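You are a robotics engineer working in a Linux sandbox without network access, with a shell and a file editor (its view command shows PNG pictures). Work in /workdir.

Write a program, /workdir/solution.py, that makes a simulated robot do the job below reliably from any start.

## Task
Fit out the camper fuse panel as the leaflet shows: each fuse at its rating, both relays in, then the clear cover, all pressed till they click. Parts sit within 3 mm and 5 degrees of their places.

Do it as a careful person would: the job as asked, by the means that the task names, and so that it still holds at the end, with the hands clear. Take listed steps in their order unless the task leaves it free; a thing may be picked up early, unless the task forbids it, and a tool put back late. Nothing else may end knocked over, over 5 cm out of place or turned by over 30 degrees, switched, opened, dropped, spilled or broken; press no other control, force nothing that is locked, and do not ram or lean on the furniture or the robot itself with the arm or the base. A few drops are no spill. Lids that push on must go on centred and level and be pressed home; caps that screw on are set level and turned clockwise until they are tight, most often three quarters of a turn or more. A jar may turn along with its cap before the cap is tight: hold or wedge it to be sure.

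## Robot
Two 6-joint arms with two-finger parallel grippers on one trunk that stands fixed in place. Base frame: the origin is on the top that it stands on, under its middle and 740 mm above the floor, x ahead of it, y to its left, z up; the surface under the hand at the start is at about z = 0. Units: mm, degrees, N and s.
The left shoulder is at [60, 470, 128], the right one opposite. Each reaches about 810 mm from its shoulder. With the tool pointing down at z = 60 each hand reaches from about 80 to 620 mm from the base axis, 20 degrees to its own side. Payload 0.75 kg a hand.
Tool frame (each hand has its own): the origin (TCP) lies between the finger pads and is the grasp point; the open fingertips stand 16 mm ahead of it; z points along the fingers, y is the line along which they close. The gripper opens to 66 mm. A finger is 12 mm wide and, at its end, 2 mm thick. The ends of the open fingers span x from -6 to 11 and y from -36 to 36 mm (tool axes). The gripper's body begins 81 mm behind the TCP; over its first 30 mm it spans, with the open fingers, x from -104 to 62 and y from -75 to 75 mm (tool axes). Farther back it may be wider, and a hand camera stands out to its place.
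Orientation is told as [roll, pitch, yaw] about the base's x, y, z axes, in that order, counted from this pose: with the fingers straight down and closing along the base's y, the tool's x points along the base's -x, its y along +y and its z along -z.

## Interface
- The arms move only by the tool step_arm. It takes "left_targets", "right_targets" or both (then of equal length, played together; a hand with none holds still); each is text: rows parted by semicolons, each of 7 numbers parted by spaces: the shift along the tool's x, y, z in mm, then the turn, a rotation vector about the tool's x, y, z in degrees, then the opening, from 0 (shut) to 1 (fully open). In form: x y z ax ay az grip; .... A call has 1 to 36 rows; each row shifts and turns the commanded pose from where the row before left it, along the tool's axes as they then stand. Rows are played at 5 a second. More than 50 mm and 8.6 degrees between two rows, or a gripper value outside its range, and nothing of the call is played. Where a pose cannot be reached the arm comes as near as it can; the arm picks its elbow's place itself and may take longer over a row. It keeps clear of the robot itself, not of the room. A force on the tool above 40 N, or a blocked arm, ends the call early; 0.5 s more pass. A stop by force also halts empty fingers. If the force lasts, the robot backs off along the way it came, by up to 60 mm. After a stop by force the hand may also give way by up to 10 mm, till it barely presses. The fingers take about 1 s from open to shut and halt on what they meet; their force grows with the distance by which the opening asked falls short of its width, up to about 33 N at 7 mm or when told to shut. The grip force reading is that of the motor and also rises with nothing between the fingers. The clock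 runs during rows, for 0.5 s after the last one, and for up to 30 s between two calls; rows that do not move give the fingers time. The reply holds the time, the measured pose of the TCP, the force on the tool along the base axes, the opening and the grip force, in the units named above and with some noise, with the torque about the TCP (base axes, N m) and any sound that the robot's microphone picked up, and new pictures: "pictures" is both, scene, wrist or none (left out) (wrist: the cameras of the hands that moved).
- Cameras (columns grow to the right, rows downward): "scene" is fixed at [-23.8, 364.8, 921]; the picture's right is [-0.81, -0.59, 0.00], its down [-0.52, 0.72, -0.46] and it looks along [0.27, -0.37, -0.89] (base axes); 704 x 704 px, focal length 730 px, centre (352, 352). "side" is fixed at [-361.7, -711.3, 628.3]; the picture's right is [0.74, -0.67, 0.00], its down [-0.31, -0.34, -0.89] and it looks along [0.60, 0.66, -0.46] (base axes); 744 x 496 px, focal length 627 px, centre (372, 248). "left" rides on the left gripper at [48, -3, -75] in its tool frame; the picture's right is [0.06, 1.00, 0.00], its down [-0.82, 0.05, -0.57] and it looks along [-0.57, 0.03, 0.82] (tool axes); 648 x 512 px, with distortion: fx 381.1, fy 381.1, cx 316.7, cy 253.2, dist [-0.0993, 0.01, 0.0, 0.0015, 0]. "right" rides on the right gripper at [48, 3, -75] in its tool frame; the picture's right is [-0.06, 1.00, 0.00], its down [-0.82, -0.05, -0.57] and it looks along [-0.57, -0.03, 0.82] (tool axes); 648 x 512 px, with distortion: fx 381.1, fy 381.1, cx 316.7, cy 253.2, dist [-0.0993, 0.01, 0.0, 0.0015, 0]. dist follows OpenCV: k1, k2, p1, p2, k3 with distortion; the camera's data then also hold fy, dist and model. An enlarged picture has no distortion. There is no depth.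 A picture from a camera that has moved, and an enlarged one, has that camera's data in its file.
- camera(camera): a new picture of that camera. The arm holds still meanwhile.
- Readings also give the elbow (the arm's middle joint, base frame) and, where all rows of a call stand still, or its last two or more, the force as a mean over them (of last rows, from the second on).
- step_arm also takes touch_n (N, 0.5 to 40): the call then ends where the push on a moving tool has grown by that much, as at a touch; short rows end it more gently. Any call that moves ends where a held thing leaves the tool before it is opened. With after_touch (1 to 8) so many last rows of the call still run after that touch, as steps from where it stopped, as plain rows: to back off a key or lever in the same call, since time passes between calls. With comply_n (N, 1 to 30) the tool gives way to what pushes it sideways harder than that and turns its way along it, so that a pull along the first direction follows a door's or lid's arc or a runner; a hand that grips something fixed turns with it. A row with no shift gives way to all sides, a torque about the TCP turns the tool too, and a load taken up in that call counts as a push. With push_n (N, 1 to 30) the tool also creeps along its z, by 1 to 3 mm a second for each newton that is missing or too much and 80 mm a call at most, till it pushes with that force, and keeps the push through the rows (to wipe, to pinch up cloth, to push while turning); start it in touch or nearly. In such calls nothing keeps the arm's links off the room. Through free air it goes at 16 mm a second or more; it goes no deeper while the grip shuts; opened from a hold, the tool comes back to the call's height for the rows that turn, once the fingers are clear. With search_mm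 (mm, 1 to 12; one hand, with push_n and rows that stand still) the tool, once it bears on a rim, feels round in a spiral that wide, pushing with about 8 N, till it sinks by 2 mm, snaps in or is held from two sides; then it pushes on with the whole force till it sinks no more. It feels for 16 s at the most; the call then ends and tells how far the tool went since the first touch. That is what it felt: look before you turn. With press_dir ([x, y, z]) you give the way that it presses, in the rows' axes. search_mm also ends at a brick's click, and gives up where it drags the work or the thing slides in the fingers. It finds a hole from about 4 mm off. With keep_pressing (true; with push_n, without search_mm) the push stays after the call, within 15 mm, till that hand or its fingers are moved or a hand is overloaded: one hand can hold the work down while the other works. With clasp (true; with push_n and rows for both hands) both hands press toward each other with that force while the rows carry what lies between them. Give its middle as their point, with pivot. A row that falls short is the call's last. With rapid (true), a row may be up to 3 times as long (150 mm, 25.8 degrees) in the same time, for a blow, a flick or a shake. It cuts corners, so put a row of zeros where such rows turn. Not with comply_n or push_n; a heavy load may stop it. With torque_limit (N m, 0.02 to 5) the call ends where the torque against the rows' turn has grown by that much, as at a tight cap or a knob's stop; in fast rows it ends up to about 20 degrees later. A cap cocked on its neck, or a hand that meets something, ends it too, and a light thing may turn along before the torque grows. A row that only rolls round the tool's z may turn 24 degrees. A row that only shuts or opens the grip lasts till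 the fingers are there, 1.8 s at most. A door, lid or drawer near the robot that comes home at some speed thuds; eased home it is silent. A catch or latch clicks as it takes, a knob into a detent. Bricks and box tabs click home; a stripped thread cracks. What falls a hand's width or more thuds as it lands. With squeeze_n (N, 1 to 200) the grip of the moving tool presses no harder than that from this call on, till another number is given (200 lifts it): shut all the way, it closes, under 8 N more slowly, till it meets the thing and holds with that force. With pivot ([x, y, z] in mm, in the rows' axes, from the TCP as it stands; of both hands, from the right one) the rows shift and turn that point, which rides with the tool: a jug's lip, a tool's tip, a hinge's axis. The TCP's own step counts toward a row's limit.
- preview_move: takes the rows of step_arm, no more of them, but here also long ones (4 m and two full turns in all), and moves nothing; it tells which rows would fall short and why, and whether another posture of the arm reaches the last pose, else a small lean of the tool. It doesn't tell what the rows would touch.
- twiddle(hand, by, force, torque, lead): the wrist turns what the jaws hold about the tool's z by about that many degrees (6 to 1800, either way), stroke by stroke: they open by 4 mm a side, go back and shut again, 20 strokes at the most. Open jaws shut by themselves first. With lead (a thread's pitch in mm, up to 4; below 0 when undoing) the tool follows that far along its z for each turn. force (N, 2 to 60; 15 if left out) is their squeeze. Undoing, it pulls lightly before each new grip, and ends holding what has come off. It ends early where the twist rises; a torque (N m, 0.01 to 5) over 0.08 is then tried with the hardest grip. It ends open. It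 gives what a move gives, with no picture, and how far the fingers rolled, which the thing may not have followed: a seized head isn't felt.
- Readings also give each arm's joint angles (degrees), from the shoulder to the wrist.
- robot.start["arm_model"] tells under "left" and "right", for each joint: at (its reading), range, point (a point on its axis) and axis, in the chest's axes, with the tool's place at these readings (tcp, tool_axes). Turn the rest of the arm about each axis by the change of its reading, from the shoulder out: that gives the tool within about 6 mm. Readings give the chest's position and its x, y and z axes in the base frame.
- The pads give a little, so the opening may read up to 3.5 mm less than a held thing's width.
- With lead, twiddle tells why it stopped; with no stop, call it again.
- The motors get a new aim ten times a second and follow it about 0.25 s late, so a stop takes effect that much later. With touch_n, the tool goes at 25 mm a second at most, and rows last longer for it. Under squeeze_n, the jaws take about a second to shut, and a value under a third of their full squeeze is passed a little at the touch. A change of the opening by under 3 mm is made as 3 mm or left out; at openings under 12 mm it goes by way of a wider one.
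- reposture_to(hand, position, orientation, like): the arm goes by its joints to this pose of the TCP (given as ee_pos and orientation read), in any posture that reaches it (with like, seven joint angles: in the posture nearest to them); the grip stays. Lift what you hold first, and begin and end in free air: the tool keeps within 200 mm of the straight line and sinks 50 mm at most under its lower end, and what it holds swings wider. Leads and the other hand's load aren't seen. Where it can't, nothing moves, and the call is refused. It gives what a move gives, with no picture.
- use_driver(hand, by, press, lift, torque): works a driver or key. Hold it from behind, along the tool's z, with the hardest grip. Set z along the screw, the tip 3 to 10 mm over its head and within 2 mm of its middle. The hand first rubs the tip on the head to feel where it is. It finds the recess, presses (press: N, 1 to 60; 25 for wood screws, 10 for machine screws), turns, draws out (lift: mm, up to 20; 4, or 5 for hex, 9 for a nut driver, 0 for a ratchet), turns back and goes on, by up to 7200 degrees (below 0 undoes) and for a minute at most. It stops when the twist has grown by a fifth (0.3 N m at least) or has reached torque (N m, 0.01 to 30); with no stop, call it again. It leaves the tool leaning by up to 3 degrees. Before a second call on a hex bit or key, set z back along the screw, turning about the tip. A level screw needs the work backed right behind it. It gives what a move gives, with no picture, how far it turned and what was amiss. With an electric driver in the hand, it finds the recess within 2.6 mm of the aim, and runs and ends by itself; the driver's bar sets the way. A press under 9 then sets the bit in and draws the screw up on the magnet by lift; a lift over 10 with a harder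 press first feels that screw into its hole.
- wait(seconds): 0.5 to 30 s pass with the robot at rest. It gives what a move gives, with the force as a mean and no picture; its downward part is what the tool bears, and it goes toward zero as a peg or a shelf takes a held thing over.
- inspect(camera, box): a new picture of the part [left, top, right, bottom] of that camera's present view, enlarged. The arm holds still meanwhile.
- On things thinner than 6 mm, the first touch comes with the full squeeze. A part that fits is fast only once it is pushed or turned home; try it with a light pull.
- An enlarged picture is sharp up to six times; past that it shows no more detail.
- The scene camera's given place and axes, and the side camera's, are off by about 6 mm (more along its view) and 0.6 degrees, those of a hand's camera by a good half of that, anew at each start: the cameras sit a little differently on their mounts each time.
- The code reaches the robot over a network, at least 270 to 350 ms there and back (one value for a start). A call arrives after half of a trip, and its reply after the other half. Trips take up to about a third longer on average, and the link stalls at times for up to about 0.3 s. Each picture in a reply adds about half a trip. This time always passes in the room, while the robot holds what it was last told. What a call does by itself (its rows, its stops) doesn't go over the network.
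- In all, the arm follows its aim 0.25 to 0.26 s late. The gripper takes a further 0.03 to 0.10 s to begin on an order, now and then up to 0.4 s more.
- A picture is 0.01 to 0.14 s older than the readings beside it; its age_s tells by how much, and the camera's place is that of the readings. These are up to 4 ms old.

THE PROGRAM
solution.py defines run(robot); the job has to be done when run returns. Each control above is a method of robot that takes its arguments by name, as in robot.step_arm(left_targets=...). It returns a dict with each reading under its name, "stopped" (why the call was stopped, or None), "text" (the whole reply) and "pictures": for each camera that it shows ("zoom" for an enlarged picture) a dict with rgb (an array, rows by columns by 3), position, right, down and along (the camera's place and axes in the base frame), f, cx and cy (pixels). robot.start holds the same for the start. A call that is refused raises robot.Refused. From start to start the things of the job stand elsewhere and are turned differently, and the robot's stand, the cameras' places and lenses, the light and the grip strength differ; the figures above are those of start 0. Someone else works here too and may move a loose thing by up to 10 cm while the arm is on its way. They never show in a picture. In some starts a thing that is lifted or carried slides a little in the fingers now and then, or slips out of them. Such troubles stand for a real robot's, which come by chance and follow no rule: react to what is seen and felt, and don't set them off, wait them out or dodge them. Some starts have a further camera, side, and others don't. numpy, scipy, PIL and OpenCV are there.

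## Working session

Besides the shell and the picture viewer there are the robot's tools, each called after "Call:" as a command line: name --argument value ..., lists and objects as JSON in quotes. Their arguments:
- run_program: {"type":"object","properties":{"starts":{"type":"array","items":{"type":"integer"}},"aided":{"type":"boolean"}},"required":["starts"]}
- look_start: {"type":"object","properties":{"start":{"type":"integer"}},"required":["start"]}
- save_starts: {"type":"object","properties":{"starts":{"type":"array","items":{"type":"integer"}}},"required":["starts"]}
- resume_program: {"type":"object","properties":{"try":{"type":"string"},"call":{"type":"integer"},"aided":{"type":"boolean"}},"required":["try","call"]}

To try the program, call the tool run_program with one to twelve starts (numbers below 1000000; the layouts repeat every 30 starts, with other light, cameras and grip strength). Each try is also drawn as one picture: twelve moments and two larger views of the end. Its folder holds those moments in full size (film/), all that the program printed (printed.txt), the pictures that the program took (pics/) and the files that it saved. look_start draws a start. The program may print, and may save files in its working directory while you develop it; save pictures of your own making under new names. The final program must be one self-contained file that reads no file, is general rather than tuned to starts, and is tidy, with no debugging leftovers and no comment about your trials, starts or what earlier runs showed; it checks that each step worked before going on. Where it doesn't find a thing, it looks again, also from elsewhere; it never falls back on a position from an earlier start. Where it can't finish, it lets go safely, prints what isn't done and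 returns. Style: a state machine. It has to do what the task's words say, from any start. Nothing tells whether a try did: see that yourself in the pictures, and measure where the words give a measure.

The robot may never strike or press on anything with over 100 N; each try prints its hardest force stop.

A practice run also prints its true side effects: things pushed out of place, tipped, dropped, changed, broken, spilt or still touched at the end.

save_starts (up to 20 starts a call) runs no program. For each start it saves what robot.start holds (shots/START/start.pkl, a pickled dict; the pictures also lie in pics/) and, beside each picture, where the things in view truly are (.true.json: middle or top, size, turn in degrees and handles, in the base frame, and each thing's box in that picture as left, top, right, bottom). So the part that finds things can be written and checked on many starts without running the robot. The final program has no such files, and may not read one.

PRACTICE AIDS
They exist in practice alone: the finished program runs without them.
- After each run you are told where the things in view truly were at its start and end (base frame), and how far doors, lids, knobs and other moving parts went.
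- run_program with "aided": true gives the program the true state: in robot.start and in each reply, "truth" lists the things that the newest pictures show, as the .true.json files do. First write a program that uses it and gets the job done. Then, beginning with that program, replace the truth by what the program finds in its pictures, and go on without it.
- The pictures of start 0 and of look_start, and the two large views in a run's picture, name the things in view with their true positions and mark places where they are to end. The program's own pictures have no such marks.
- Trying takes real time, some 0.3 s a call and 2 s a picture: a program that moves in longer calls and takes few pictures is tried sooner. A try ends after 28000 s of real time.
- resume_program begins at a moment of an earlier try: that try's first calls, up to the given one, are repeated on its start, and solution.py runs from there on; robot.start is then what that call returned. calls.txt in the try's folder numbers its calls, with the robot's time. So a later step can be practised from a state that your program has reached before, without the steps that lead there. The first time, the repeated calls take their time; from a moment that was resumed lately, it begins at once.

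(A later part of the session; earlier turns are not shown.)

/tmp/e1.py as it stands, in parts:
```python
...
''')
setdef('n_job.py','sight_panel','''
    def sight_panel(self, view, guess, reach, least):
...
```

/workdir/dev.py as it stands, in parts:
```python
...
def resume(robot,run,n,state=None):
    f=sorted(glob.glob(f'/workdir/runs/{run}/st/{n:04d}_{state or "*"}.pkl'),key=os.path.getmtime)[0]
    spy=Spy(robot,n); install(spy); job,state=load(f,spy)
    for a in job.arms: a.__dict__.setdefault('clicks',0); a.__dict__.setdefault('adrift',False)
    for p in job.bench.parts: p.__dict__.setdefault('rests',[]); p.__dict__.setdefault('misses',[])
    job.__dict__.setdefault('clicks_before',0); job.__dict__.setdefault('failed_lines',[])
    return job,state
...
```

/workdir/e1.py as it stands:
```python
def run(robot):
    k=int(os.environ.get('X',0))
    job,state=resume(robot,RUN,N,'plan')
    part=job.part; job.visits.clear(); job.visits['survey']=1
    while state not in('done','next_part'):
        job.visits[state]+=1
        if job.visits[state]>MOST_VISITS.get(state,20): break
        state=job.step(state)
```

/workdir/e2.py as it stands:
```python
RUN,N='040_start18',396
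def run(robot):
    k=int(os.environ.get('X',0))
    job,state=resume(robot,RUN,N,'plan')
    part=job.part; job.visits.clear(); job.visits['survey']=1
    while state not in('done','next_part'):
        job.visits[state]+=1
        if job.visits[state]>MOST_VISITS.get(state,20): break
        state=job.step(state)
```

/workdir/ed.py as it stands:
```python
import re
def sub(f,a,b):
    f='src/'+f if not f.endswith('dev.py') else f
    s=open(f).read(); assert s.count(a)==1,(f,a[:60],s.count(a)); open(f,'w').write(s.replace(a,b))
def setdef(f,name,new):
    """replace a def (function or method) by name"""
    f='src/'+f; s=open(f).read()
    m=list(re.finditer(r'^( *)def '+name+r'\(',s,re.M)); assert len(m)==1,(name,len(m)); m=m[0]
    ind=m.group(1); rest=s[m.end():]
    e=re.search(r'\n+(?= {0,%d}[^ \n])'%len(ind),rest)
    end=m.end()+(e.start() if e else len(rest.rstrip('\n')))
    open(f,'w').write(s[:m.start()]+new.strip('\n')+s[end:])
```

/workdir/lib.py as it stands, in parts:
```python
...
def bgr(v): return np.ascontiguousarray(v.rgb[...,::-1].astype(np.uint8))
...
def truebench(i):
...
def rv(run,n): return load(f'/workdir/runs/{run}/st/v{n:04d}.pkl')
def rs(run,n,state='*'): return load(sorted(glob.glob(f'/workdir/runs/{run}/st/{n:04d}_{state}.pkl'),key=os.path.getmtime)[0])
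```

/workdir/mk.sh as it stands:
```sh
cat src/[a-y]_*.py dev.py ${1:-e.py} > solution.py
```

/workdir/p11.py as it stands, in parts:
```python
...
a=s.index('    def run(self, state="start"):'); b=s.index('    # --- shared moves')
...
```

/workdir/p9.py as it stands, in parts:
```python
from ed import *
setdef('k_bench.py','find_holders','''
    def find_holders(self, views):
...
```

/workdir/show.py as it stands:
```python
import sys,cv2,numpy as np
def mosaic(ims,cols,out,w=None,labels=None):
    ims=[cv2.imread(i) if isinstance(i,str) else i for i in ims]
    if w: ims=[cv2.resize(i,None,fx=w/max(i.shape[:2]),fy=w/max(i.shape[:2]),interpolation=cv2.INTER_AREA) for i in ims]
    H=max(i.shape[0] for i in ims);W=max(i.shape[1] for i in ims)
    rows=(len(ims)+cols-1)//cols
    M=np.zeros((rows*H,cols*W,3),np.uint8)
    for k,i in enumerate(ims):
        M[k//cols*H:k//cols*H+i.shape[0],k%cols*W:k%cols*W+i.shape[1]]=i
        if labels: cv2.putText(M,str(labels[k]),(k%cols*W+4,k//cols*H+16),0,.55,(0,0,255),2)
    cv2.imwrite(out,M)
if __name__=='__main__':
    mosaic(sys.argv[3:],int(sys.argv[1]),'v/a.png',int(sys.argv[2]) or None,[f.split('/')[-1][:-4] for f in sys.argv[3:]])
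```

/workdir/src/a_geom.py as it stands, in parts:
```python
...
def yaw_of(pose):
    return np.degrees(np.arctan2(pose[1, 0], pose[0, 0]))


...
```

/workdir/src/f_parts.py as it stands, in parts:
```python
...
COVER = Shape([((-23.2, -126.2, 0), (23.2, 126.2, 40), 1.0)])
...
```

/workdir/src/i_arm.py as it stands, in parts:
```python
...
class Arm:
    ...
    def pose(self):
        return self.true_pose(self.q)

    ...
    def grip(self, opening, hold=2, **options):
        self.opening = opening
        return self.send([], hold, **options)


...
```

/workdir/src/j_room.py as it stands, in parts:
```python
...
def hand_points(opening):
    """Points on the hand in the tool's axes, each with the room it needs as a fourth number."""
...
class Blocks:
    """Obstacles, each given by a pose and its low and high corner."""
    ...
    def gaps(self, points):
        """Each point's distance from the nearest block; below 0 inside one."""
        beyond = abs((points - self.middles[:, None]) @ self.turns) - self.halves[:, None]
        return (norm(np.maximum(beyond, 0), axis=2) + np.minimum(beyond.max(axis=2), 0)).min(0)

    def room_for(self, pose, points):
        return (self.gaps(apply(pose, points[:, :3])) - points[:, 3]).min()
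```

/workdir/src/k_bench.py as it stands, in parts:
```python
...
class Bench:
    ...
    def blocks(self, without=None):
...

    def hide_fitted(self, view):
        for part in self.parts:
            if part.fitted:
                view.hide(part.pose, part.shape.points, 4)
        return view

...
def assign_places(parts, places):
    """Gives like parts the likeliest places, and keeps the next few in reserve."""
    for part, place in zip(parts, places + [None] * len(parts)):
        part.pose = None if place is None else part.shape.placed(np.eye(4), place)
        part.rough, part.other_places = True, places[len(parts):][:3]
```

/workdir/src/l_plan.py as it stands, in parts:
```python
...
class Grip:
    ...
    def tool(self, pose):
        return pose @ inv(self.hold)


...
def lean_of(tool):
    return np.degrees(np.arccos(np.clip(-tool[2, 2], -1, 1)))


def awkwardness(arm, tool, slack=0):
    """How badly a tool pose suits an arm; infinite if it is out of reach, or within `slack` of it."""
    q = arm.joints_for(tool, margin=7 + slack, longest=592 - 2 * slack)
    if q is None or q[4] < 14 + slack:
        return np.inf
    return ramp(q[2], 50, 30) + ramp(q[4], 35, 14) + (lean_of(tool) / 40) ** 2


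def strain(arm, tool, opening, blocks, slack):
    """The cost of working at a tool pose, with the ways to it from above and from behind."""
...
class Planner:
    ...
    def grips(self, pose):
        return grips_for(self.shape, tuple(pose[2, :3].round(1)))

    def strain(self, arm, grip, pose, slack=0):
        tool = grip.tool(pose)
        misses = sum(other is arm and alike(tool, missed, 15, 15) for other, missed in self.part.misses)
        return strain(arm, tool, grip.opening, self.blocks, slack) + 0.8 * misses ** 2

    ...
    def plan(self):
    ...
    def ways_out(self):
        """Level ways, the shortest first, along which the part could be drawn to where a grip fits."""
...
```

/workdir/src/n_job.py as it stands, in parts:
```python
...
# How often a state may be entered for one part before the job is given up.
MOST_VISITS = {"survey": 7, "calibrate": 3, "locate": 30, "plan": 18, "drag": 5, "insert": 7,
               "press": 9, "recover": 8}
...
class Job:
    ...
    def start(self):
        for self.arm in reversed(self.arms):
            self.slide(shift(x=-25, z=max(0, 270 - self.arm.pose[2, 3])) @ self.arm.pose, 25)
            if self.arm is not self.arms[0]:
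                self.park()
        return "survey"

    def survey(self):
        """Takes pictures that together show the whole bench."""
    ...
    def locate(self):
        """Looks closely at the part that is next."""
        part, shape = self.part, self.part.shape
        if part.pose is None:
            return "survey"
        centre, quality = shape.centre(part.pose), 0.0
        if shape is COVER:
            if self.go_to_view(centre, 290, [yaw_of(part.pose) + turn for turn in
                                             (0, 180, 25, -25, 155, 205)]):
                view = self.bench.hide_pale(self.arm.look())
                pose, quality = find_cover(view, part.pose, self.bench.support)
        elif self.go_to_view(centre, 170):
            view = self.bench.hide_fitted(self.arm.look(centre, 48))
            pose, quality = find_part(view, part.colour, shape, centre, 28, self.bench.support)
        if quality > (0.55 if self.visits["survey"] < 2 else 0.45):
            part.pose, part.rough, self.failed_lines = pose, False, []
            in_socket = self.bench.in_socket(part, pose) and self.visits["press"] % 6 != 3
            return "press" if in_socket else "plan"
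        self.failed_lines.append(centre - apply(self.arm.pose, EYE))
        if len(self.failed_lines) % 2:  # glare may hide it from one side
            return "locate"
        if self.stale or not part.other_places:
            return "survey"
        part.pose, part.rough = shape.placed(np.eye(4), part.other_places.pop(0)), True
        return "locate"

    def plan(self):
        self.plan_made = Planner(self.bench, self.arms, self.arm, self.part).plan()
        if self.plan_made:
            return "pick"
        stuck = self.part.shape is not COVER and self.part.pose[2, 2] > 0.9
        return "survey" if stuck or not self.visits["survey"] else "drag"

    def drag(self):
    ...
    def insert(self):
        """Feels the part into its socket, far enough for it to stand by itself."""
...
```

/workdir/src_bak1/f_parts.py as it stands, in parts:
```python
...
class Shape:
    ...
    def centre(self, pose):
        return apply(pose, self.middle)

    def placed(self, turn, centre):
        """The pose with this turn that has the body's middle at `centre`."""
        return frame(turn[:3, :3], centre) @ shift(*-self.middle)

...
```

Call:
resume_program --try "040_start18" --call 396 --aided true

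```text
start 18: the program ran to its end; ended at 1086 s after 85 calls; force stops 0; side effects: none; picture: runs/046_start18/film.png
truly, at the start (base frame, mm): blue blade fuse middle [264.0, 228.0, 24.0], turned -84.0 degrees; yellow blade fuse middle [268.0, 189.0, 24.0], turned -84.0 degrees; orange blade fuse middle [277.0, 109.0, 24.0], turned -84.0 degrees; green blade fuse middle [282.0, 69.0, 24.0], turned -84.0 degrees; red blade fuse middle [286.0, 30.0, 24.0], turned -84.0 degrees; cube relay middle [197.0, -77.0, 14.0], turned 137.0 degrees; cube relay middle [301.0, -70.0, 14.0], turned -82.0 degrees; clear fuse cover middle [284.0, -422.0, 20.0], turned -93.0 degrees; purple blade fuse middle [273.0, 149.0, 24.0], turned -84.0 degrees; fuse holder middle [275.0, 129.0, 10.0], turned -84.0 degrees; relay holder middle [275.0, -175.0, 10.0], turned -90.0 degrees; leaflet middle [632.0, 60.0, 133.0], turned -77.0 degrees
truly, at the end (base frame, mm): blue blade fuse middle [400.0, -90.0, 35.0], turned 90.0 degrees; yellow blade fuse middle [176.0, -8.0, 4.0], turned 62.0 degrees; orange blade fuse middle [277.0, 110.0, 24.0], turned -84.0 degrees; green blade fuse middle [400.0, 3.0, 35.0], turned 90.0 degrees; red blade fuse middle [400.0, -28.0, 35.0], turned -90.0 degrees; cube relay middle [197.0, -77.0, 14.0], turned 137.0 degrees; cube relay middle [298.0, -70.0, 14.0], turned -77.0 degrees; clear fuse cover middle [284.0, -422.0, 20.0], turned -93.0 degrees; relay holder middle [275.0, -175.0, 10.0], turned -90.0 degrees; leaflet middle [632.0, 60.0, 133.0], turned -77.0 degrees; fuse holder middle [275.0, 130.0, 10.0], turned -84.0 degrees; purple blade fuse middle [273.0, 150.0, 24.0], turned -84.0 degrees
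```

```bash
cd /workdir && grep -v '^ *call\|^$' runs/046_start18/log.txt | cut -c1-170 | grep -v 'find_held\|  f[0-9]\|settle'; (echo "RUN,N='040_start19',286"; cat e1.py) > e2.py; sh mk.sh e2.py
```

```text
[396] t=0 plan 60 A fuse right
[396] t=0 drag 60 A fuse right
     touch 6 [ 0.25 -1.34 -1.56] F [2.6 2.3 2.5] rot [-0.04 -0.02 -0.02]
     SHORT [ -3.86  -2.05 -15.59] [  0.05   0.15 -11.71] F [ 8.5  9.6 -1.8]
[407] t=938 locate 60 A fuse right
     find_part v409 q=0.67 [470.44 -68.55   4.45] up [ 0. -1.  0.] moved [-1.32  0.73  0.  ]
[409] t=940 plan 60 A fuse right
     plan right 20 > 20 open 43 cost 4.6 ('station', array([ 454.65, -270.73,    4.45]), array([ 0., -1.,  0.])) cpu 0.3
[409] t=940 pick 60 A fuse right
     find_again v411 q=0.89 fill=0.69 [ 0.   -0.22  0.    1.18  1.81 -0.34]
     SHORT [-0.96 -2.59 -3.1 ] [ 0.54 -0.39 -2.31] F [ 0.6  1.8 -3.7]
     grip 28.1 23.8
[420] t=962 carry 60 A fuse right
[424] t=977 set_down 60 A fuse right
     touch 5 [-0.74  0.13  0.59] F [ 0.9 -0.7  3.1] rot [ 0.07 -0.73 -0.19]
[433] t=992 locate 60 A fuse right
     find_part v435 q=0.79 [ 460.   -280.91    4.45] up [-0. -1. -0.] moved [ 0.   -0.91  0.  ]
[435] t=995 plan 60 A fuse right
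     plan right 45 > -45 open 43 cost 2.5 final cpu 0.0
[435] t=995 pick 60 A fuse right
     find_again v437 q=1.00 fill=0.75 [ 0.   -0.2  -0.    0.52  1.68  0.  ]
     SHORT [-2.6  -0.34 -1.68] [-0.39  0.66 -1.48] F [-11.6  -0.9   1.6]
     grip 27.7 24.0
[446] t=1016 carry 60 A fuse right
[451] t=1034 insert 60 A fuse right
     panel here v452 (8, array([-0.28, -0.23,  0.12,  0.12, -0.08, -0.09]))
     touch 8 [0.65 0.1  0.77] F [2.3 0.6 3.1] rot [-0.87 -1.43 -1.09]
   !! 461 step ['the right tool went : [-1.4, -0.6, -6.2]', 'stopped in row 3 (right hand): it sank and bears again, or is held from two sides; ']
     SEEK [-1.45 -2.35 -0.83 -0.94 -0.56  7.14] tip [-0.4  -0.91 -5.54]
[465] t=1059 press 60 A fuse right
     touch 7 [-0.68  0.69  0.29] F [3.2 4.1 6.5] rot [ 0.18 -0.12 -0.08]
       F14 [-0.06 -0.34 -1.62] [ 8.5  8.4 14.9] lead [ 0.01  0.86  1.19 -0.09 -0.19 -0.17] rot [ 0.07 -0.22 -0.09]
       F20 [ 0.59 -0.61 -2.22] [-4.4 -5.9 11.9] lead [ 0.28  1.66  1.08  0.34 -0.27 -0.12] rot [ 0.17 -0.42  0.01]
       F23 [-1.25  0.35 -2.92] [ 5.1 -0.5 22.6] lead [ 0.46  2.54  1.69  0.51 -0.58 -0.39] rot [ 0.07 -0.32  0.11]
   !! 478 step ['heard: snap']
       F25 [ 0.21 -0.31 -7.25] [-1.1 -4.3 22.2] lead [ 0.25  2.58  1.45  0.34 -0.42 -0.16] rot [-0.14 -0.61  0.21]
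       F22 [ 0.21 -0.31 -7.25] [ 4.4  1.9 26.5] lead [ 0.42  2.5   1.47  0.34 -0.56 -0.25] rot [-0.14 -0.61  0.21]
     PRESS height -0.24171280114696714 clicks 1
```

Call:
resume_program --try "040_start19" --call 286 --aided true

```text
start 19: the program ran to its end; ended at 762 s after 90 calls; force stops 0; side effects: none; picture: runs/047_start19/film.png
truly, at the start (base frame, mm): blue blade fuse middle [256.0, 218.0, 24.0], turned -101.0 degrees; yellow blade fuse middle [249.0, 178.0, 24.0], turned -101.0 degrees; orange blade fuse middle [234.0, 100.0, 24.0], turned -101.0 degrees; green blade fuse middle [227.0, 61.0, 24.0], turned -101.0 degrees; red blade fuse middle [219.0, 21.0, 24.0], turned -101.0 degrees; cube relay middle [124.0, -85.0, 14.0], turned -136.0 degrees; cube relay middle [320.0, -233.0, 14.0], turned -82.0 degrees; clear fuse cover middle [435.0, -378.0, 20.0], turned 164.0 degrees; purple blade fuse middle [242.0, 139.0, 24.0], turned -101.0 degrees; fuse holder middle [238.0, 120.0, 10.0], turned -101.0 degrees; relay holder middle [225.0, -125.0, 10.0], turned -90.0 degrees; leaflet middle [541.0, -37.0, 133.0], turned -86.0 degrees
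truly, at the end (base frame, mm): blue blade fuse middle [350.0, -40.0, 35.0], turned -90.0 degrees; yellow blade fuse middle [350.0, -9.0, 34.0], turned 90.0 degrees; orange blade fuse middle [350.0, -71.0, 34.0], turned -90.0 degrees; green blade fuse middle [350.0, 53.0, 34.0], turned -90.0 degrees; red blade fuse middle [350.0, 22.0, 34.0], turned -90.0 degrees; cube relay middle [124.0, -85.0, 14.0], turned -136.0 degrees; cube relay middle [320.0, -233.0, 14.0], turned -82.0 degrees; clear fuse cover middle [435.0, -378.0, 20.0], turned 164.0 degrees; relay holder middle [225.0, -125.0, 10.0], turned -90.0 degrees; leaflet middle [541.0, -37.0, 133.0], turned -86.0 degrees; fuse holder middle [235.0, 120.0, 10.0], turned -101.0 degrees; purple blade fuse middle [239.0, 140.0, 24.0], turned -101.0 degrees
```

```bash
cd /workdir && grep -v '^ *call\|^$' runs/047_start19/log.txt | cut -c1-150 | grep '^\[\|plan\|find_part'; (echo "RUN,N='040_start20',76"; cat e1.py) > e2.py; sh mk.sh e2.py
```

```text
[286] t=0 plan 40 A fuse right
[286] t=0 drag 40 A fuse right
[300] t=604 locate 40 A fuse right
     find_part v302 q=0.77 [ 239.21 -314.34    4.45] up [ 0. -1.  0.] moved [ 2.95  9.89 -0.  ]
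[302] t=606 plan 40 A fuse right
     plan right 0 > 0 open 43 cost 4.2 ('station', array([ 214.65, -310.73,    4.45]), array([ 0., -1.,  0.])) cpu 0.4
[302] t=606 pick 40 A fuse right
[313] t=630 carry 40 A fuse right
[317] t=645 set_down 40 A fuse right
[328] t=662 locate 40 A fuse right
     find_part v330 q=0.63 [ 218.04 -320.29    4.45] up [ 0. -1. -0.] moved [-1.96 -0.29  0.  ]
[330] t=664 plan 40 A fuse right
     plan right -35 > 55 open 43 cost 2.7 final cpu 0.0
[330] t=664 pick 40 A fuse right
[341] t=689 carry 40 A fuse right
[345] t=703 insert 40 A fuse right
[359] t=733 press 40 A fuse right
```

Call:
resume_program --try "040_start20" --call 76 --aided true

```text
start 20: the program ran to its end; ended at 469 s after 105 calls; force stops 0; side effects: none; picture: runs/048_start20/film.png
truly, at the start (base frame, mm): blue blade fuse middle [133.0, 170.0, 24.0], turned -73.0 degrees; yellow blade fuse middle [144.0, 132.0, 24.0], turned -73.0 degrees; orange blade fuse middle [168.0, 56.0, 24.0], turned -73.0 degrees; green blade fuse middle [180.0, 17.0, 24.0], turned -73.0 degrees; red blade fuse middle [192.0, -21.0, 24.0], turned -73.0 degrees; cube relay middle [192.0, -157.0, 14.0], turned 124.0 degrees; cube relay middle [293.0, -206.0, 14.0], turned -29.0 degrees; clear fuse cover middle [387.0, -332.0, 20.0], turned 148.0 degrees; relay holder middle [275.0, -75.0, 10.0], turned -90.0 degrees; purple blade fuse middle [156.0, 94.0, 24.0], turned -73.0 degrees; leaflet middle [570.0, 11.0, 133.0], turned -94.0 degrees; fuse holder middle [162.0, 75.0, 10.0], turned -73.0 degrees
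truly, at the end (base frame, mm): blue blade fuse middle [132.0, 172.0, 24.0], turned -72.0 degrees; yellow blade fuse middle [144.0, 134.0, 24.0], turned -72.0 degrees; orange blade fuse middle [168.0, 58.0, 24.0], turned -72.0 degrees; green blade fuse middle [199.0, 7.0, 24.0], turned -162.0 degrees; red blade fuse middle [192.0, -19.0, 24.0], turned -74.0 degrees; cube relay middle [192.0, -157.0, 14.0], turned 124.0 degrees; cube relay middle [293.0, -206.0, 14.0], turned -29.0 degrees; clear fuse cover middle [387.0, -332.0, 20.0], turned 148.0 degrees; purple blade fuse middle [156.0, 96.0, 24.0], turned -73.0 degrees; fuse holder middle [162.0, 77.0, 10.0], turned -72.0 degrees; relay holder middle [275.0, -75.0, 10.0], turned -90.0 degrees; leaflet middle [570.0, 11.0, 133.0], turned -94.0 degrees; safety goggles middle [670.0, -500.0, 37.0], turned -76.0 degrees
```

```bash
cd /workdir && grep -v '^ *call\|^$' runs/048_start20/log.txt | cut -c1-250 | grep '^\[\|plan\|find_part\|touch\|leafl'; cat > t74.py <<'E'
from lib import *
R='048_start20'
ns=[int(l.split('v')[1].split()[0]) for l in open(f'runs/{R}/log.txt') if 'find_part v' in l]
mosaic([bgr(rv(R,n)) for n in ns[:6]]+[bgr(rv('040_start20',76))],4,'v/a.png',400,[str(n) for n in ns[:6]]+['76'])
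E
python t74.py
```

```text
[76] t=0 plan 30 A fuse right
[76] t=0 drag 30 A fuse right
[76] t=0 survey 30 A fuse right
[95] t=237 read 30 A fuse left
     leaflet [ -3.   566.37  14.95] holders [array([ 18. , 157.5,  75. ]), array([  0. , 272.5, -72.5])] [('green', array([198.,   2.]), 1), ('red', array([185., -20.]), 1), ('yellow', array([142., 138.]), 3), ('blue', array([128., 172.]), 2), ('oran
[95] t=237 locate 30 A fuse left
     find_part v97 q=0.75 [197.4    3.45  24.45] up [-0. -1.  0.] moved [-0.1   0.95 -5.55]
[97] t=249 plan 30 A fuse left
[97] t=249 drag 30 A fuse left
[97] t=249 survey 30 A fuse left
[116] t=291 read 30 A fuse right
     leaflet [ -3.   568.87  17.45] holders [array([ 18. , 157.5,  75. ]), array([  0. , 272.5, -72.5])] [('green', array([200.,   5.]), 2), ('red', array([185., -18.]), 2), ('yellow', array([140., 135.]), 3), ('blue', array([176.,  18.]), 2), ('oran
[116] t=291 locate 30 A fuse right
     find_part v118 q=0.74 [197.01   2.65  24.45] up [-0. -1.  0.] moved [-2.99 -2.35 -5.55]
[118] t=303 plan 30 A fuse right
[118] t=303 drag 30 A fuse right
[118] t=303 survey 30 A fuse right
[137] t=347 read 30 A fuse left
     leaflet [ -3.   566.37  17.45] holders [array([ 18. , 157.5,  75. ]), array([  0. , 272.5, -72.5])] [('green', array([190.,   2.]), 1), ('red', array([185., -18.]), 1), ('yellow', array([140., 135.]), 3), ('blue', array([128., 172.]), 2), ('oran
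[137] t=347 locate 30 A fuse left
     find_part v139 q=0.70 [197.     3.56  24.45] up [-0. -1.  0.] moved [ 7.    1.06 -5.55]
[139] t=359 plan 30 A fuse left
[139] t=359 drag 30 A fuse left
[139] t=359 survey 30 A fuse left
[158] t=400 read 30 A fuse right
     leaflet [ -3.   566.37  14.95] holders [array([ 18. , 157.5,  77.5]), array([  0. , 272.5, -72.5])] [('green', array([198.,   2.]), 1), ('red', array([185., -18.]), 1), ('yellow', array([140., 135.]), 3), ('blue', array([128., 172.]), 2), ('oran
[158] t=400 locate 30 A fuse right
     find_part v160 q=0.79 [197.23   2.49  24.45] up [-0. -1.  0.] moved [-0.27 -0.01 -5.55]
[160] t=412 plan 30 A fuse right
[160] t=412 drag 30 A fuse right
[160] t=412 survey 30 A fuse right
[179] t=457 read 30 A fuse left
     leaflet [ -3.   566.37  17.45] holders [array([ 18. , 157.5,  75. ]), array([  0. , 272.5, -72.5])] [('green', array([195.,   2.]), 2), ('red', array([185., -18.]), 2), ('yellow', array([140., 135.]), 3), ('blue', array([176.,  18.]), 2), ('oran
[179] t=457 locate 30 A fuse left
     find_part v181 q=0.75 [197.34   3.47  24.45] up [-0. -1.  0.] moved [ 2.34  0.97 -5.55]
[181] t=468 plan 30 A fuse left
```

View /workdir/v/a.png

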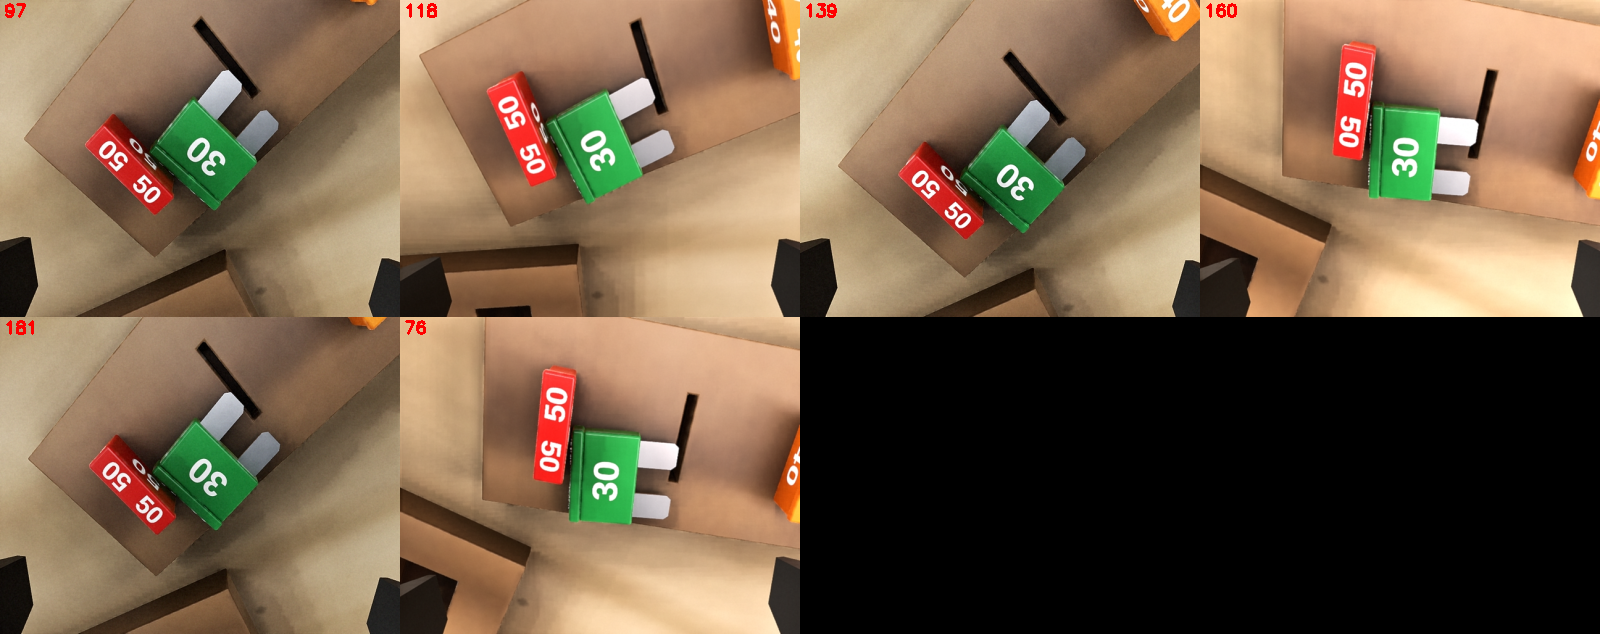

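```bash
cd /workdir && cat src/f_parts.py src/j_room.py; cat > t75.py <<'E'
from lib import *
R='048_start20'
job,_=rs(R,97,'plan')
P=Planner(job.bench,job.arms,job.arm,job.part)
ways=list(P.ways_out()); print(len(ways),ways[:5])
job.bench.parts[1].pose=job.bench.panel@job.bench.parts[1].seat; job.bench.parts[1].rough=False
job.part.rests=[]
p=Planner(job.bench,job.arms,job.arm,job.part).plan(); print(p and (p.cost,p.final))
for i in (0,5,11,20,23):
  for k in range(5):
    A,B=truebench(i)
    for j,q in enumerate(B.parts[:5]):
        if j!=k: q.pose=B.panel@q.seat; q.fitted=True
    p=Planner(B,A,A[0],B.parts[k]).plan()
    print(i,k,p and (round(p.cost,1),p.final,p.grip.width,p.grip.opening,round(lean_of(p.grip.tool(p.target)))),end=' | ')
  print()
E
python t75.py
```

```text
# ---------------------------------------------------------------------------
# The things on the bench
# ---------------------------------------------------------------------------
FUSE = Shape([((-14, -3.72, 0), (14, 3.72, 20), 0.5), ((-14.5, -4.45, 18.8), (14.5, 4.45, 21.4), 1.0)],
             [((x - 4, -0.4, -12.7), (x + 4, 0.4, 0)) for x in (-8.35, 8.35)])
RELAY = Shape([((-14, -14, 0), (14, 14, 25), 1.6)],
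              [((x - a, y - b, -11), (x + a, y + b, 0)) for x, y, kind in RELAY_PINS
               for a, b in [(3.15, 0.4) if kind == 1 else (0.4, 3.15)]],
              mark=np.array([(0.45, -5.9, 25), (0.45, 5.9, 25), (9.5, 0, 25)]))
COVER = Shape([((-23.2, -126.2, 0), (23.2, 126.2, 40), 1.0)])
HOLDER_Z = 20.0
FUSE_HOLDER = Shape([((-30, -125, 0), (30, 125, HOLDER_Z), 0.0)])
RELAY_HOLDER = Shape([((-30, -65, 0), (30, 65, HOLDER_Z), 0.0)])
# The leaflet stands as a tent; its origin is the middle of its front foot.
LEAFLET_POINTS = np.array([(x, y, z) for y in (-212, 212) for x, z in ((0, 0), (193, 0), (133, 265))])
LEAFLET_SLOPE = frame((0, 26.6, 0))
PANEL_BOXES = [((-42, -131, 0), (28, 131, LABEL_Z)), ((-20, -123, 0), (20, 123, DECK_Z)),
               ((28, -30, 0), (42, 112, 15)), ((-13, -152, 0), (13, 152, 8))]


class Part:
    """Something to be fitted; `seat` is its pose in the panel's axes when it is home."""

    def __init__(self, name, colour, shape, seat):
        self.name, self.colour, self.shape, self.seat = name, colour, shape, seat
        self.pose = None
        self.rough = True
        self.fitted = False
        self.other_places = []
        self.rests = []
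        self.misses = []


def parts_in_order():
    """The leaflet's steps: 30, 50, 20, 60 and 40 A along the row, the relays, the cover."""
    ratings = [(30, "green"), (50, "red"), (20, "yellow"), (60, "blue"), (40, "orange")]
    fuses = [Part(f"{amps} A fuse", colour, FUSE, shift(0, y, DECK_Z))
             for (amps, colour), y in zip(ratings, FUSE_Y)]
    relays = [Part(f"{nth} relay", "grey", RELAY, shift(0, y, DECK_Z))
              for nth, y in zip(("first", "second"), RELAY_Y)]
    return fuses + relays + [Part("cover", "clear", COVER, shift(z=LABEL_Z))]

# ---------------------------------------------------------------------------
# Keeping clear: the hand as points, and what stands in the room as blocks
# ---------------------------------------------------------------------------
# Sections of a finger: z, its x from and to, its thickness, and the room it is given.
FINGER_SECTIONS = [(16, -3, 11.5, 2, 0), (10, -6, 12, 4.7, 0), (2, -8, 13, 8.2, 0.5),
                   (-8, -11, 14, 12.5, 1), (-20, -16, 16, 18, 2), (-35, -22, 18, 24, 3),
                   (-52, -28, 22, 32, 4), (-68, -35, 22, 40, 5)]


@functools.lru_cache(maxsize=None)
def hand_points(opening):
    """Points on the hand in the tool's axes, each with the room it needs as a fourth number."""
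    fingers = [(x, side * (opening / 2 + y), z, room)
               for z, back, front, thickness, room in FINGER_SECTIONS for side in (-1, 1)
               for x in np.linspace(back, front, 3) for y in (0, thickness)]
    body = np.vstack([surface_points((-104, -75, -111), (62, 75, -81), 31),
                      surface_points((-104, -35, -160), (62, 35, -130), 60),
                      surface_points((-35, -35, -235), (35, 35, -190), 80)])
    return np.vstack([fingers, np.c_[body, np.full(len(body), 7.0)]])


class Blocks:
    """Obstacles, each given by a pose and its low and high corner."""

    def __init__(self, blocks):
        poses, low, high = (np.array(column, float) for column in zip(*blocks))
        self.turns = poses[:, :3, :3]
        self.middles = poses[:, :3, 3] + np.einsum("nij,nj->ni", self.turns, (low + high) / 2)
        self.halves = (high - low) / 2

    def gaps(self, points):
        """Each point's distance from the nearest block; below 0 inside one."""
        beyond = abs((points - self.middles[:, None]) @ self.turns) - self.halves[:, None]
        return (norm(np.maximum(beyond, 0), axis=2) + np.minimum(beyond.max(axis=2), 0)).min(0)

    def room_for(self, pose, points):
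        return (self.gaps(apply(pose, points[:, :3])) - points[:, 3]).min()
45 [array([77.27, 20.71,  0.  ]), array([-40.  ,  69.28,   0.  ]), array([-20.71, -77.27,   0.  ]), array([ 77.27, -20.71,   0.  ]), array([101.42,  27.18,   0.  ])]
None
0 0 (np.float64(0.0), True, np.float64(29.0), 43, 0) | 0 1 (np.float64(0.0), True, np.float64(29.0), 43, 0) | 0 2 (np.float64(0.1), True, np.float64(29.0), 43, 10) | 0 3 (np.float64(0.2), True, np.float64(29.0), 43, 10) | 0 4 (np.float64(0.4), True, np.float64(29.0), 43, 0) | 
5 0 (np.float64(0.4), True, np.float64(29.0), 43, 10) | 5 1 (np.float64(0.4), True, np.float64(29.0), 43, 0) | 5 2 (np.float64(1.0), True, np.float64(29.0), 43, 20) | 5 3 (np.float64(1.8), True, np.float64(29.0), 43, 28) | 5 4 (np.float64(0.4), True, np.float64(29.0), 43, 0) | 
11 0 (np.float64(0.0), True, np.float64(29.0), 43, 0) | 11 1 (np.float64(0.1), True, np.float64(29.0), 43, 10) | 11 2 (np.float64(0.3), True, np.float64(29.0), 43, 10) | 11 3 (np.float64(0.7), True, np.float64(29.0), 43, 20) | 11 4 (np.float64(0.4), True, np.float64(29.0), 43, 0) | 
20 0 (np.float64(0.0), True, np.float64(29.0), 43, 0) | 20 1 (np.float64(0.0), True, np.float64(29.0), 43, 0) | 20 2 (np.float64(0.0), True, np.float64(29.0), 43, 0) | 20 3 (np.float64(0.1), True, np.float64(29.0), 43, 10) | 20 4 (np.float64(0.5), True, np.float64(29.0), 43, 10) | 
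23 0 (np.float64(0.4), True, np.float64(29.0), 43, 0) | 23 1 (np.float64(0.4), True, np.float64(29.0), 43, 0) | 23 2 (np.float64(1.0), True, np.float64(29.0), 43, 20) | 23 3 (np.float64(1.8), True, np.float64(29.0), 43, 28) | 23 4 (np.float64(0.4), True, np.float64(29.0), 43, 0) | 
```

```bash
cd /workdir && cat > t75.py <<'E'
from lib import *
R='048_start20'
job,_=rs(R,97,'plan')
for p in job.bench.parts+[job.bench.spare]: print(p.name,p.pose[:3,3],p.rough)
job.bench.parts[1].pose=job.bench.panel@job.bench.parts[1].seat; job.bench.parts[1].rough=False
job.part.rests=[]
P=Planner(job.bench,job.arms,job.arm,job.part); pose=job.part.pose
for g in P.grips(pose):
    t=g.tool(pose)
    print(round(g.width),g.opening,round(lean_of(t)),round(yaw_of(t)),[round(awkwardness(a,t),1) for a in job.arms],round(P.blocks.room_for(t,hand_points(g.opening)),1),[round(P.strain(a,g,pose),1) for a in job.arms])
E
python t75.py
```

```text
30 A fuse [193.36  13.36  24.45] False
50 A fuse [185.  -20.   19.3] True
20 A fuse [142.5 137.5  19.3] True
60 A fuse [127.5 172.5  19.3] True
40 A fuse [170.   60.   19.3] True
first relay [190.   15.    5.5] True
second relay [ 285.  -200.     5.5] True
cover [ 400. -330.    0.] True
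spare fuse [152.5  95.   19.3] True
29 43 45 -68 [inf, inf] -9.0 [inf, inf]
29 43 45 112 [inf, inf] -5.2 [inf, inf]
29 43 55 -68 [np.float64(2.6), inf] -16.1 [inf, inf]
29 43 55 112 [np.float64(2.7), inf] -10.1 [inf, inf]
29 43 55 -68 [inf, np.float64(1.9)] -5.1 [inf, np.float64(inf)]
29 43 55 112 [inf, np.float64(1.9)] -13.3 [inf, np.float64(inf)]
29 43 45 -68 [inf, np.float64(1.3)] -5.1 [inf, np.float64(inf)]
29 43 45 112 [inf, np.float64(1.3)] -9.0 [inf, np.float64(inf)]
29 43 35 -68 [inf, np.float64(0.8)] -4.7 [inf, np.float64(inf)]
29 43 35 112 [inf, np.float64(0.8)] -4.7 [inf, np.float64(inf)]
29 43 20 -68 [inf, np.float64(0.2)] -4.7 [inf, np.float64(inf)]
29 43 20 112 [np.float64(0.3), np.float64(0.2)] -5.1 [np.float64(inf), np.float64(inf)]
29 43 0 -68 [inf, np.float64(0.0)] -5.1 [inf, np.float64(inf)]
29 36 0 -68 [inf, np.float64(0.0)] -7.6 [inf, np.float64(inf)]
29 43 0 112 [np.float64(0.0), np.float64(0.0)] -5.8 [np.float64(inf), np.float64(inf)]
29 36 0 112 [np.float64(0.0), np.float64(0.0)] -7.1 [np.float64(inf), np.float64(inf)]
```

```bash
cd /workdir && cat > /tmp/ed2.py <<'E'
from ed import *
sub('k_bench.py','''    def hide_fitted(self, view):''','''    def confirm(self, part, pose):
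        """Takes a part's pose as seen from close by; what was thought to be there too is elsewhere."""
        part.pose, part.rough = pose, False
        taken = Blocks([(pose, part.shape.all_points.min(axis=0), part.shape.high)])
        for other in self.parts + [self.spare]:
            if other.rough and other.pose is not None and COVER not in (part.shape, other.shape):
                if taken.gaps(np.r_[other.pose[:2, 3], part.shape.centre(pose)[2]][None])[0] < 3:
                    assign_places([other], other.other_places)

    def hide_fitted(self, view):''')
sub('n_job.py','''            part.pose, part.rough, self.failed_lines = pose, False, []
''','''            self.bench.confirm(part, pose)
            self.failed_lines = []
''')
sub('n_job.py','''        part.pose, part.rough = shape.placed(np.eye(4), part.other_places.pop(0)), True
        return "locate"
''','''        assign_places([part], part.other_places)
        return "locate"
''')
sub('n_job.py','''        stuck = self.part.shape is not COVER and self.part.pose[2, 2] > 0.9
        return "survey" if stuck or not self.visits["survey"] else "drag"
''','''        if not self.visits["survey"]:
            return "survey"
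        upright = self.part.shape is not COVER and self.part.pose[2, 2] > 0.9
        return "put_off" if upright or self.visits["drag"] == 3 else "drag"

    def put_off(self):
        """Leaves the part till the others of its kind, which may be in its way, are fitted."""
        part, parts = self.part, self.bench.parts
        last = [other for other in parts if other.shape is part.shape and not other.fitted][-1]
        if last is part or part.put_off:
            self.visits["drag"] += 1
            return "survey"
        parts.remove(part)
        parts.insert(parts.index(last) + 1, part)
        part.put_off = True
        return "next_part"
''')
sub('n_job.py','''        else:
            return "survey"
        arm, tool = found''','''        else:
            return "put_off"
        arm, tool = found''')
sub('n_job.py','"drag": 5,','"drag": 7,')
sub('f_parts.py',"        self.fitted = False\n","        self.fitted = self.put_off = False\n")
sub('dev.py',"p.__dict__.setdefault('misses',[])","p.__dict__.setdefault('misses',[]); p.__dict__.setdefault('put_off',False)")
E
PYTHONPATH=. python /tmp/ed2.py; (echo "RUN,N='040_start20',76"; cat e1.py | sed "s/part=job.part; /part=job.part; job.bench.confirm(part,part.pose); /") > e2.py; sh mk.sh e2.py
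```

```text
(no output)
```

```bash
cd /workdir && cat > /tmp/ed3.py <<'E'
from ed import *
sub('n_job.py','''        return "put_off" if upright or self.visits["drag"] == 3 else "drag"
''','''        wedged = self.visits["drag"] > 2 and not self.visits["put_off"]
        return "put_off" if upright or wedged else "drag"
''')
sub('n_job.py','''            self.visits["drag"] += 1
''','')
sub('n_job.py','"drag": 7,','"drag": 6,')
E
PYTHONPATH=. python /tmp/ed3.py; sh mk.sh e2.py
```

```text
(no output)
```

Call:
resume_program --try "040_start20" --call 76 --aided true

```text
start 20: the program ran to its end; ended at 365 s after 86 calls; force stops 0; side effects: none; picture: runs/049_start20/film.png
truly, at the start (base frame, mm): blue blade fuse middle [133.0, 170.0, 24.0], turned -73.0 degrees; yellow blade fuse middle [144.0, 132.0, 24.0], turned -73.0 degrees; orange blade fuse middle [168.0, 56.0, 24.0], turned -73.0 degrees; green blade fuse middle [180.0, 17.0, 24.0], turned -73.0 degrees; red blade fuse middle [192.0, -21.0, 24.0], turned -73.0 degrees; cube relay middle [192.0, -157.0, 14.0], turned 124.0 degrees; cube relay middle [293.0, -206.0, 14.0], turned -29.0 degrees; clear fuse cover middle [387.0, -332.0, 20.0], turned 148.0 degrees; relay holder middle [275.0, -75.0, 10.0], turned -90.0 degrees; purple blade fuse middle [156.0, 94.0, 24.0], turned -73.0 degrees; leaflet middle [570.0, 11.0, 133.0], turned -94.0 degrees; fuse holder middle [162.0, 75.0, 10.0], turned -73.0 degrees
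truly, at the end (base frame, mm): blue blade fuse middle [132.0, 172.0, 24.0], turned -72.0 degrees; yellow blade fuse middle [144.0, 134.0, 24.0], turned -72.0 degrees; orange blade fuse middle [168.0, 58.0, 24.0], turned -72.0 degrees; green blade fuse middle [400.0, 103.0, 34.0], turned -90.0 degrees; red blade fuse middle [192.0, -19.0, 24.0], turned -74.0 degrees; cube relay middle [192.0, -157.0, 14.0], turned 124.0 degrees; cube relay middle [293.0, -206.0, 14.0], turned -29.0 degrees; clear fuse cover middle [387.0, -332.0, 20.0], turned 148.0 degrees; leaflet middle [570.0, 11.0, 133.0], turned -94.0 degrees; relay holder middle [275.0, -75.0, 10.0], turned -90.0 degrees; purple blade fuse middle [156.0, 96.0, 24.0], turned -73.0 degrees; fuse holder middle [162.0, 77.0, 10.0], turned -72.0 degrees; safety goggles middle [670.0, -500.0, 37.0], turned -76.0 degrees
```

```bash
cd /workdir && grep -v '^ *call\|^$' runs/049_start20/log.txt | cut -c1-130 | grep '^\[\|plan\|find_part'; sh mk.sh; cp -r src src_bak6; cat e_drop.py; cat sm.py
```

```text
[76] t=0 plan 30 A fuse right
[76] t=0 drag 30 A fuse right
[89] t=217 locate 30 A fuse right
     find_part v91 q=0.73 [199.48  27.86  24.45] up [-0. -1.  0.] moved [ 2.48 -4.43 -0.  ]
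[91] t=219 plan 30 A fuse right
     plan left 0 > 0 open 43 cost 4.2 ('station', array([269.27,  45.35,   4.45]), array([ 0., -1.,  0.])) cpu 0.6
[91] t=219 pick 30 A fuse right
[101] t=246 carry 30 A fuse left
[104] t=254 set_down 30 A fuse left
[116] t=272 locate 30 A fuse left
     find_part v118 q=0.69 [261.35  40.47   4.45] up [ 0. -1.  0.] moved [1.35 0.47 0.  ]
[118] t=275 plan 30 A fuse left
     plan left 35 > -55 open 43 cost 2.7 final cpu 0.0
[118] t=275 pick 30 A fuse left
[129] t=303 carry 30 A fuse left
[133] t=315 insert 30 A fuse left
[146] t=337 press 30 A fuse left
def run(robot):
    spy=Spy(robot); install(spy); job=Job(spy)
    rng=np.random.default_rng(int(abs(robot.start['left_ee_pos'][0]*10+robot.start['right_ee_pos'][1]*1000)))
    todo={p.name:rng.uniform(0.05,0.95) for p in job.bench.parts if rng.random()<0.6}
    follow=Arm.follow; carry=Job.carry; flag=[None]
    def mycarry(s):
        flag[0]=todo.pop(s.part.name,None)
        try: return carry(s)
        finally: flag[0]=None
    def myfollow(s,path,hold=1,learn=True):
        if flag[0] is not None and len(path)>3:
            k=max(1,int(len(path)*flag[0])); flag[0]=None
            follow(s,path[:k],0); print('#### DROP',s.pose[:3,3].round())
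            s.grip(min(66,s.width+8),3); s.opening=0; path=path[k:]
            return follow(s,path,hold+3,learn)
        return follow(s,path,hold,learn)
    Job.carry=mycarry; Arm.follow=myfollow
    def finish(s,old=Job.finish):
        if s.part is None: return old(s)
        print('#### GAVE UP',s.part.name)
        if s.grip: old(s)
        s.part.fitted=True; s.part.pose=s.bench.panel@s.part.seat
        return 'next_part'
    Job.finish=finish
    job.run()
import sys,re,os
import glob
for r in [os.path.basename(x) for a in sys.argv[1:] for x in sorted(glob.glob('runs/'+a+('' if '_' in a else '_*')))]:
    print('==',r); out=[]; line=''; F='F0'
    for l in open(f'runs/{r}/log.txt' if os.path.exists(f'runs/{r}/log.txt') else f'runs/{r}/printed.txt'):
        l=l.rstrip()
        m=re.match(r'\[(\d+)\] t=(\d+) (\w+) (.*?) ?(left|right)?$',l)
        if m:
            if m[3]=='next_part': out.append(line); line=''; continue
            if not line: line=f'{m[4]} t={m[2]}:'
            if m[3] not in('plan','carry','read'): line+=f' {m[3][:3].upper()}{m[1]}'
        elif 'find_part' in l or 'fit_cover' in l or 'find_cover' in l: line+=' q'+re.search(r'q=(\S+)',l)[1][1:]
        elif 'find_again' in l and 'None' in l: line+=' !again'
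        elif 'find_held' in l:
            v=re.search(r'\[(.*)\]',l)
            if not v: line+=' !held'
            else:
                v=[float(x) for x in v[1].split()]; a=max(map(abs,v[:3])); b=max(map(abs,v[3:]))
                if a>4 or b>2.5: line+=f' slip({a:.0f}d,{b:.0f}mm)'
        elif l.strip().startswith('plan '): w=l.split(); line+=f' {w[1][0]}{w[2]}>{w[4]}/{w[8]}'+('' if 'final' in l else 'S')
        elif 'SHORT' in l: line+=' short'
        elif '####' in l: line+=' '+l.strip()
        elif 'SEEK' in l: v=[float(x) for x in re.findall(r'-?\d+\.\d*',l)]; line+=f' seek({v[6]:.1f},{v[7]:.1f},z{v[5]:.1f})'
        elif 'PRESS' in l: w=l.split(); line+=f' h{float(w[2]):.1f}/{F}'; F='F0'
        elif re.match(r'\s+F\d',l): F=max(F,l.split()[0],key=lambda x:int(x[1:]))
        elif 'EXC' in l or 'REFUSED' in l or 'Not done' in l or 'Error' in l: line+=' <<'+l.strip()[:90]+'>>'
        elif '!!' in l:
            for k,t in(('snap','snap'),('pop','POP'),('thud','THUD'),('passed its limit','STOP'),('blocked','BLOCK'),('left the','LOST'),('repo','repo'),('as much as','t/o')):
                if k in l.replace('stopped','') : line+=' '+t
    out.append(line); print('\n'.join(out))
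```

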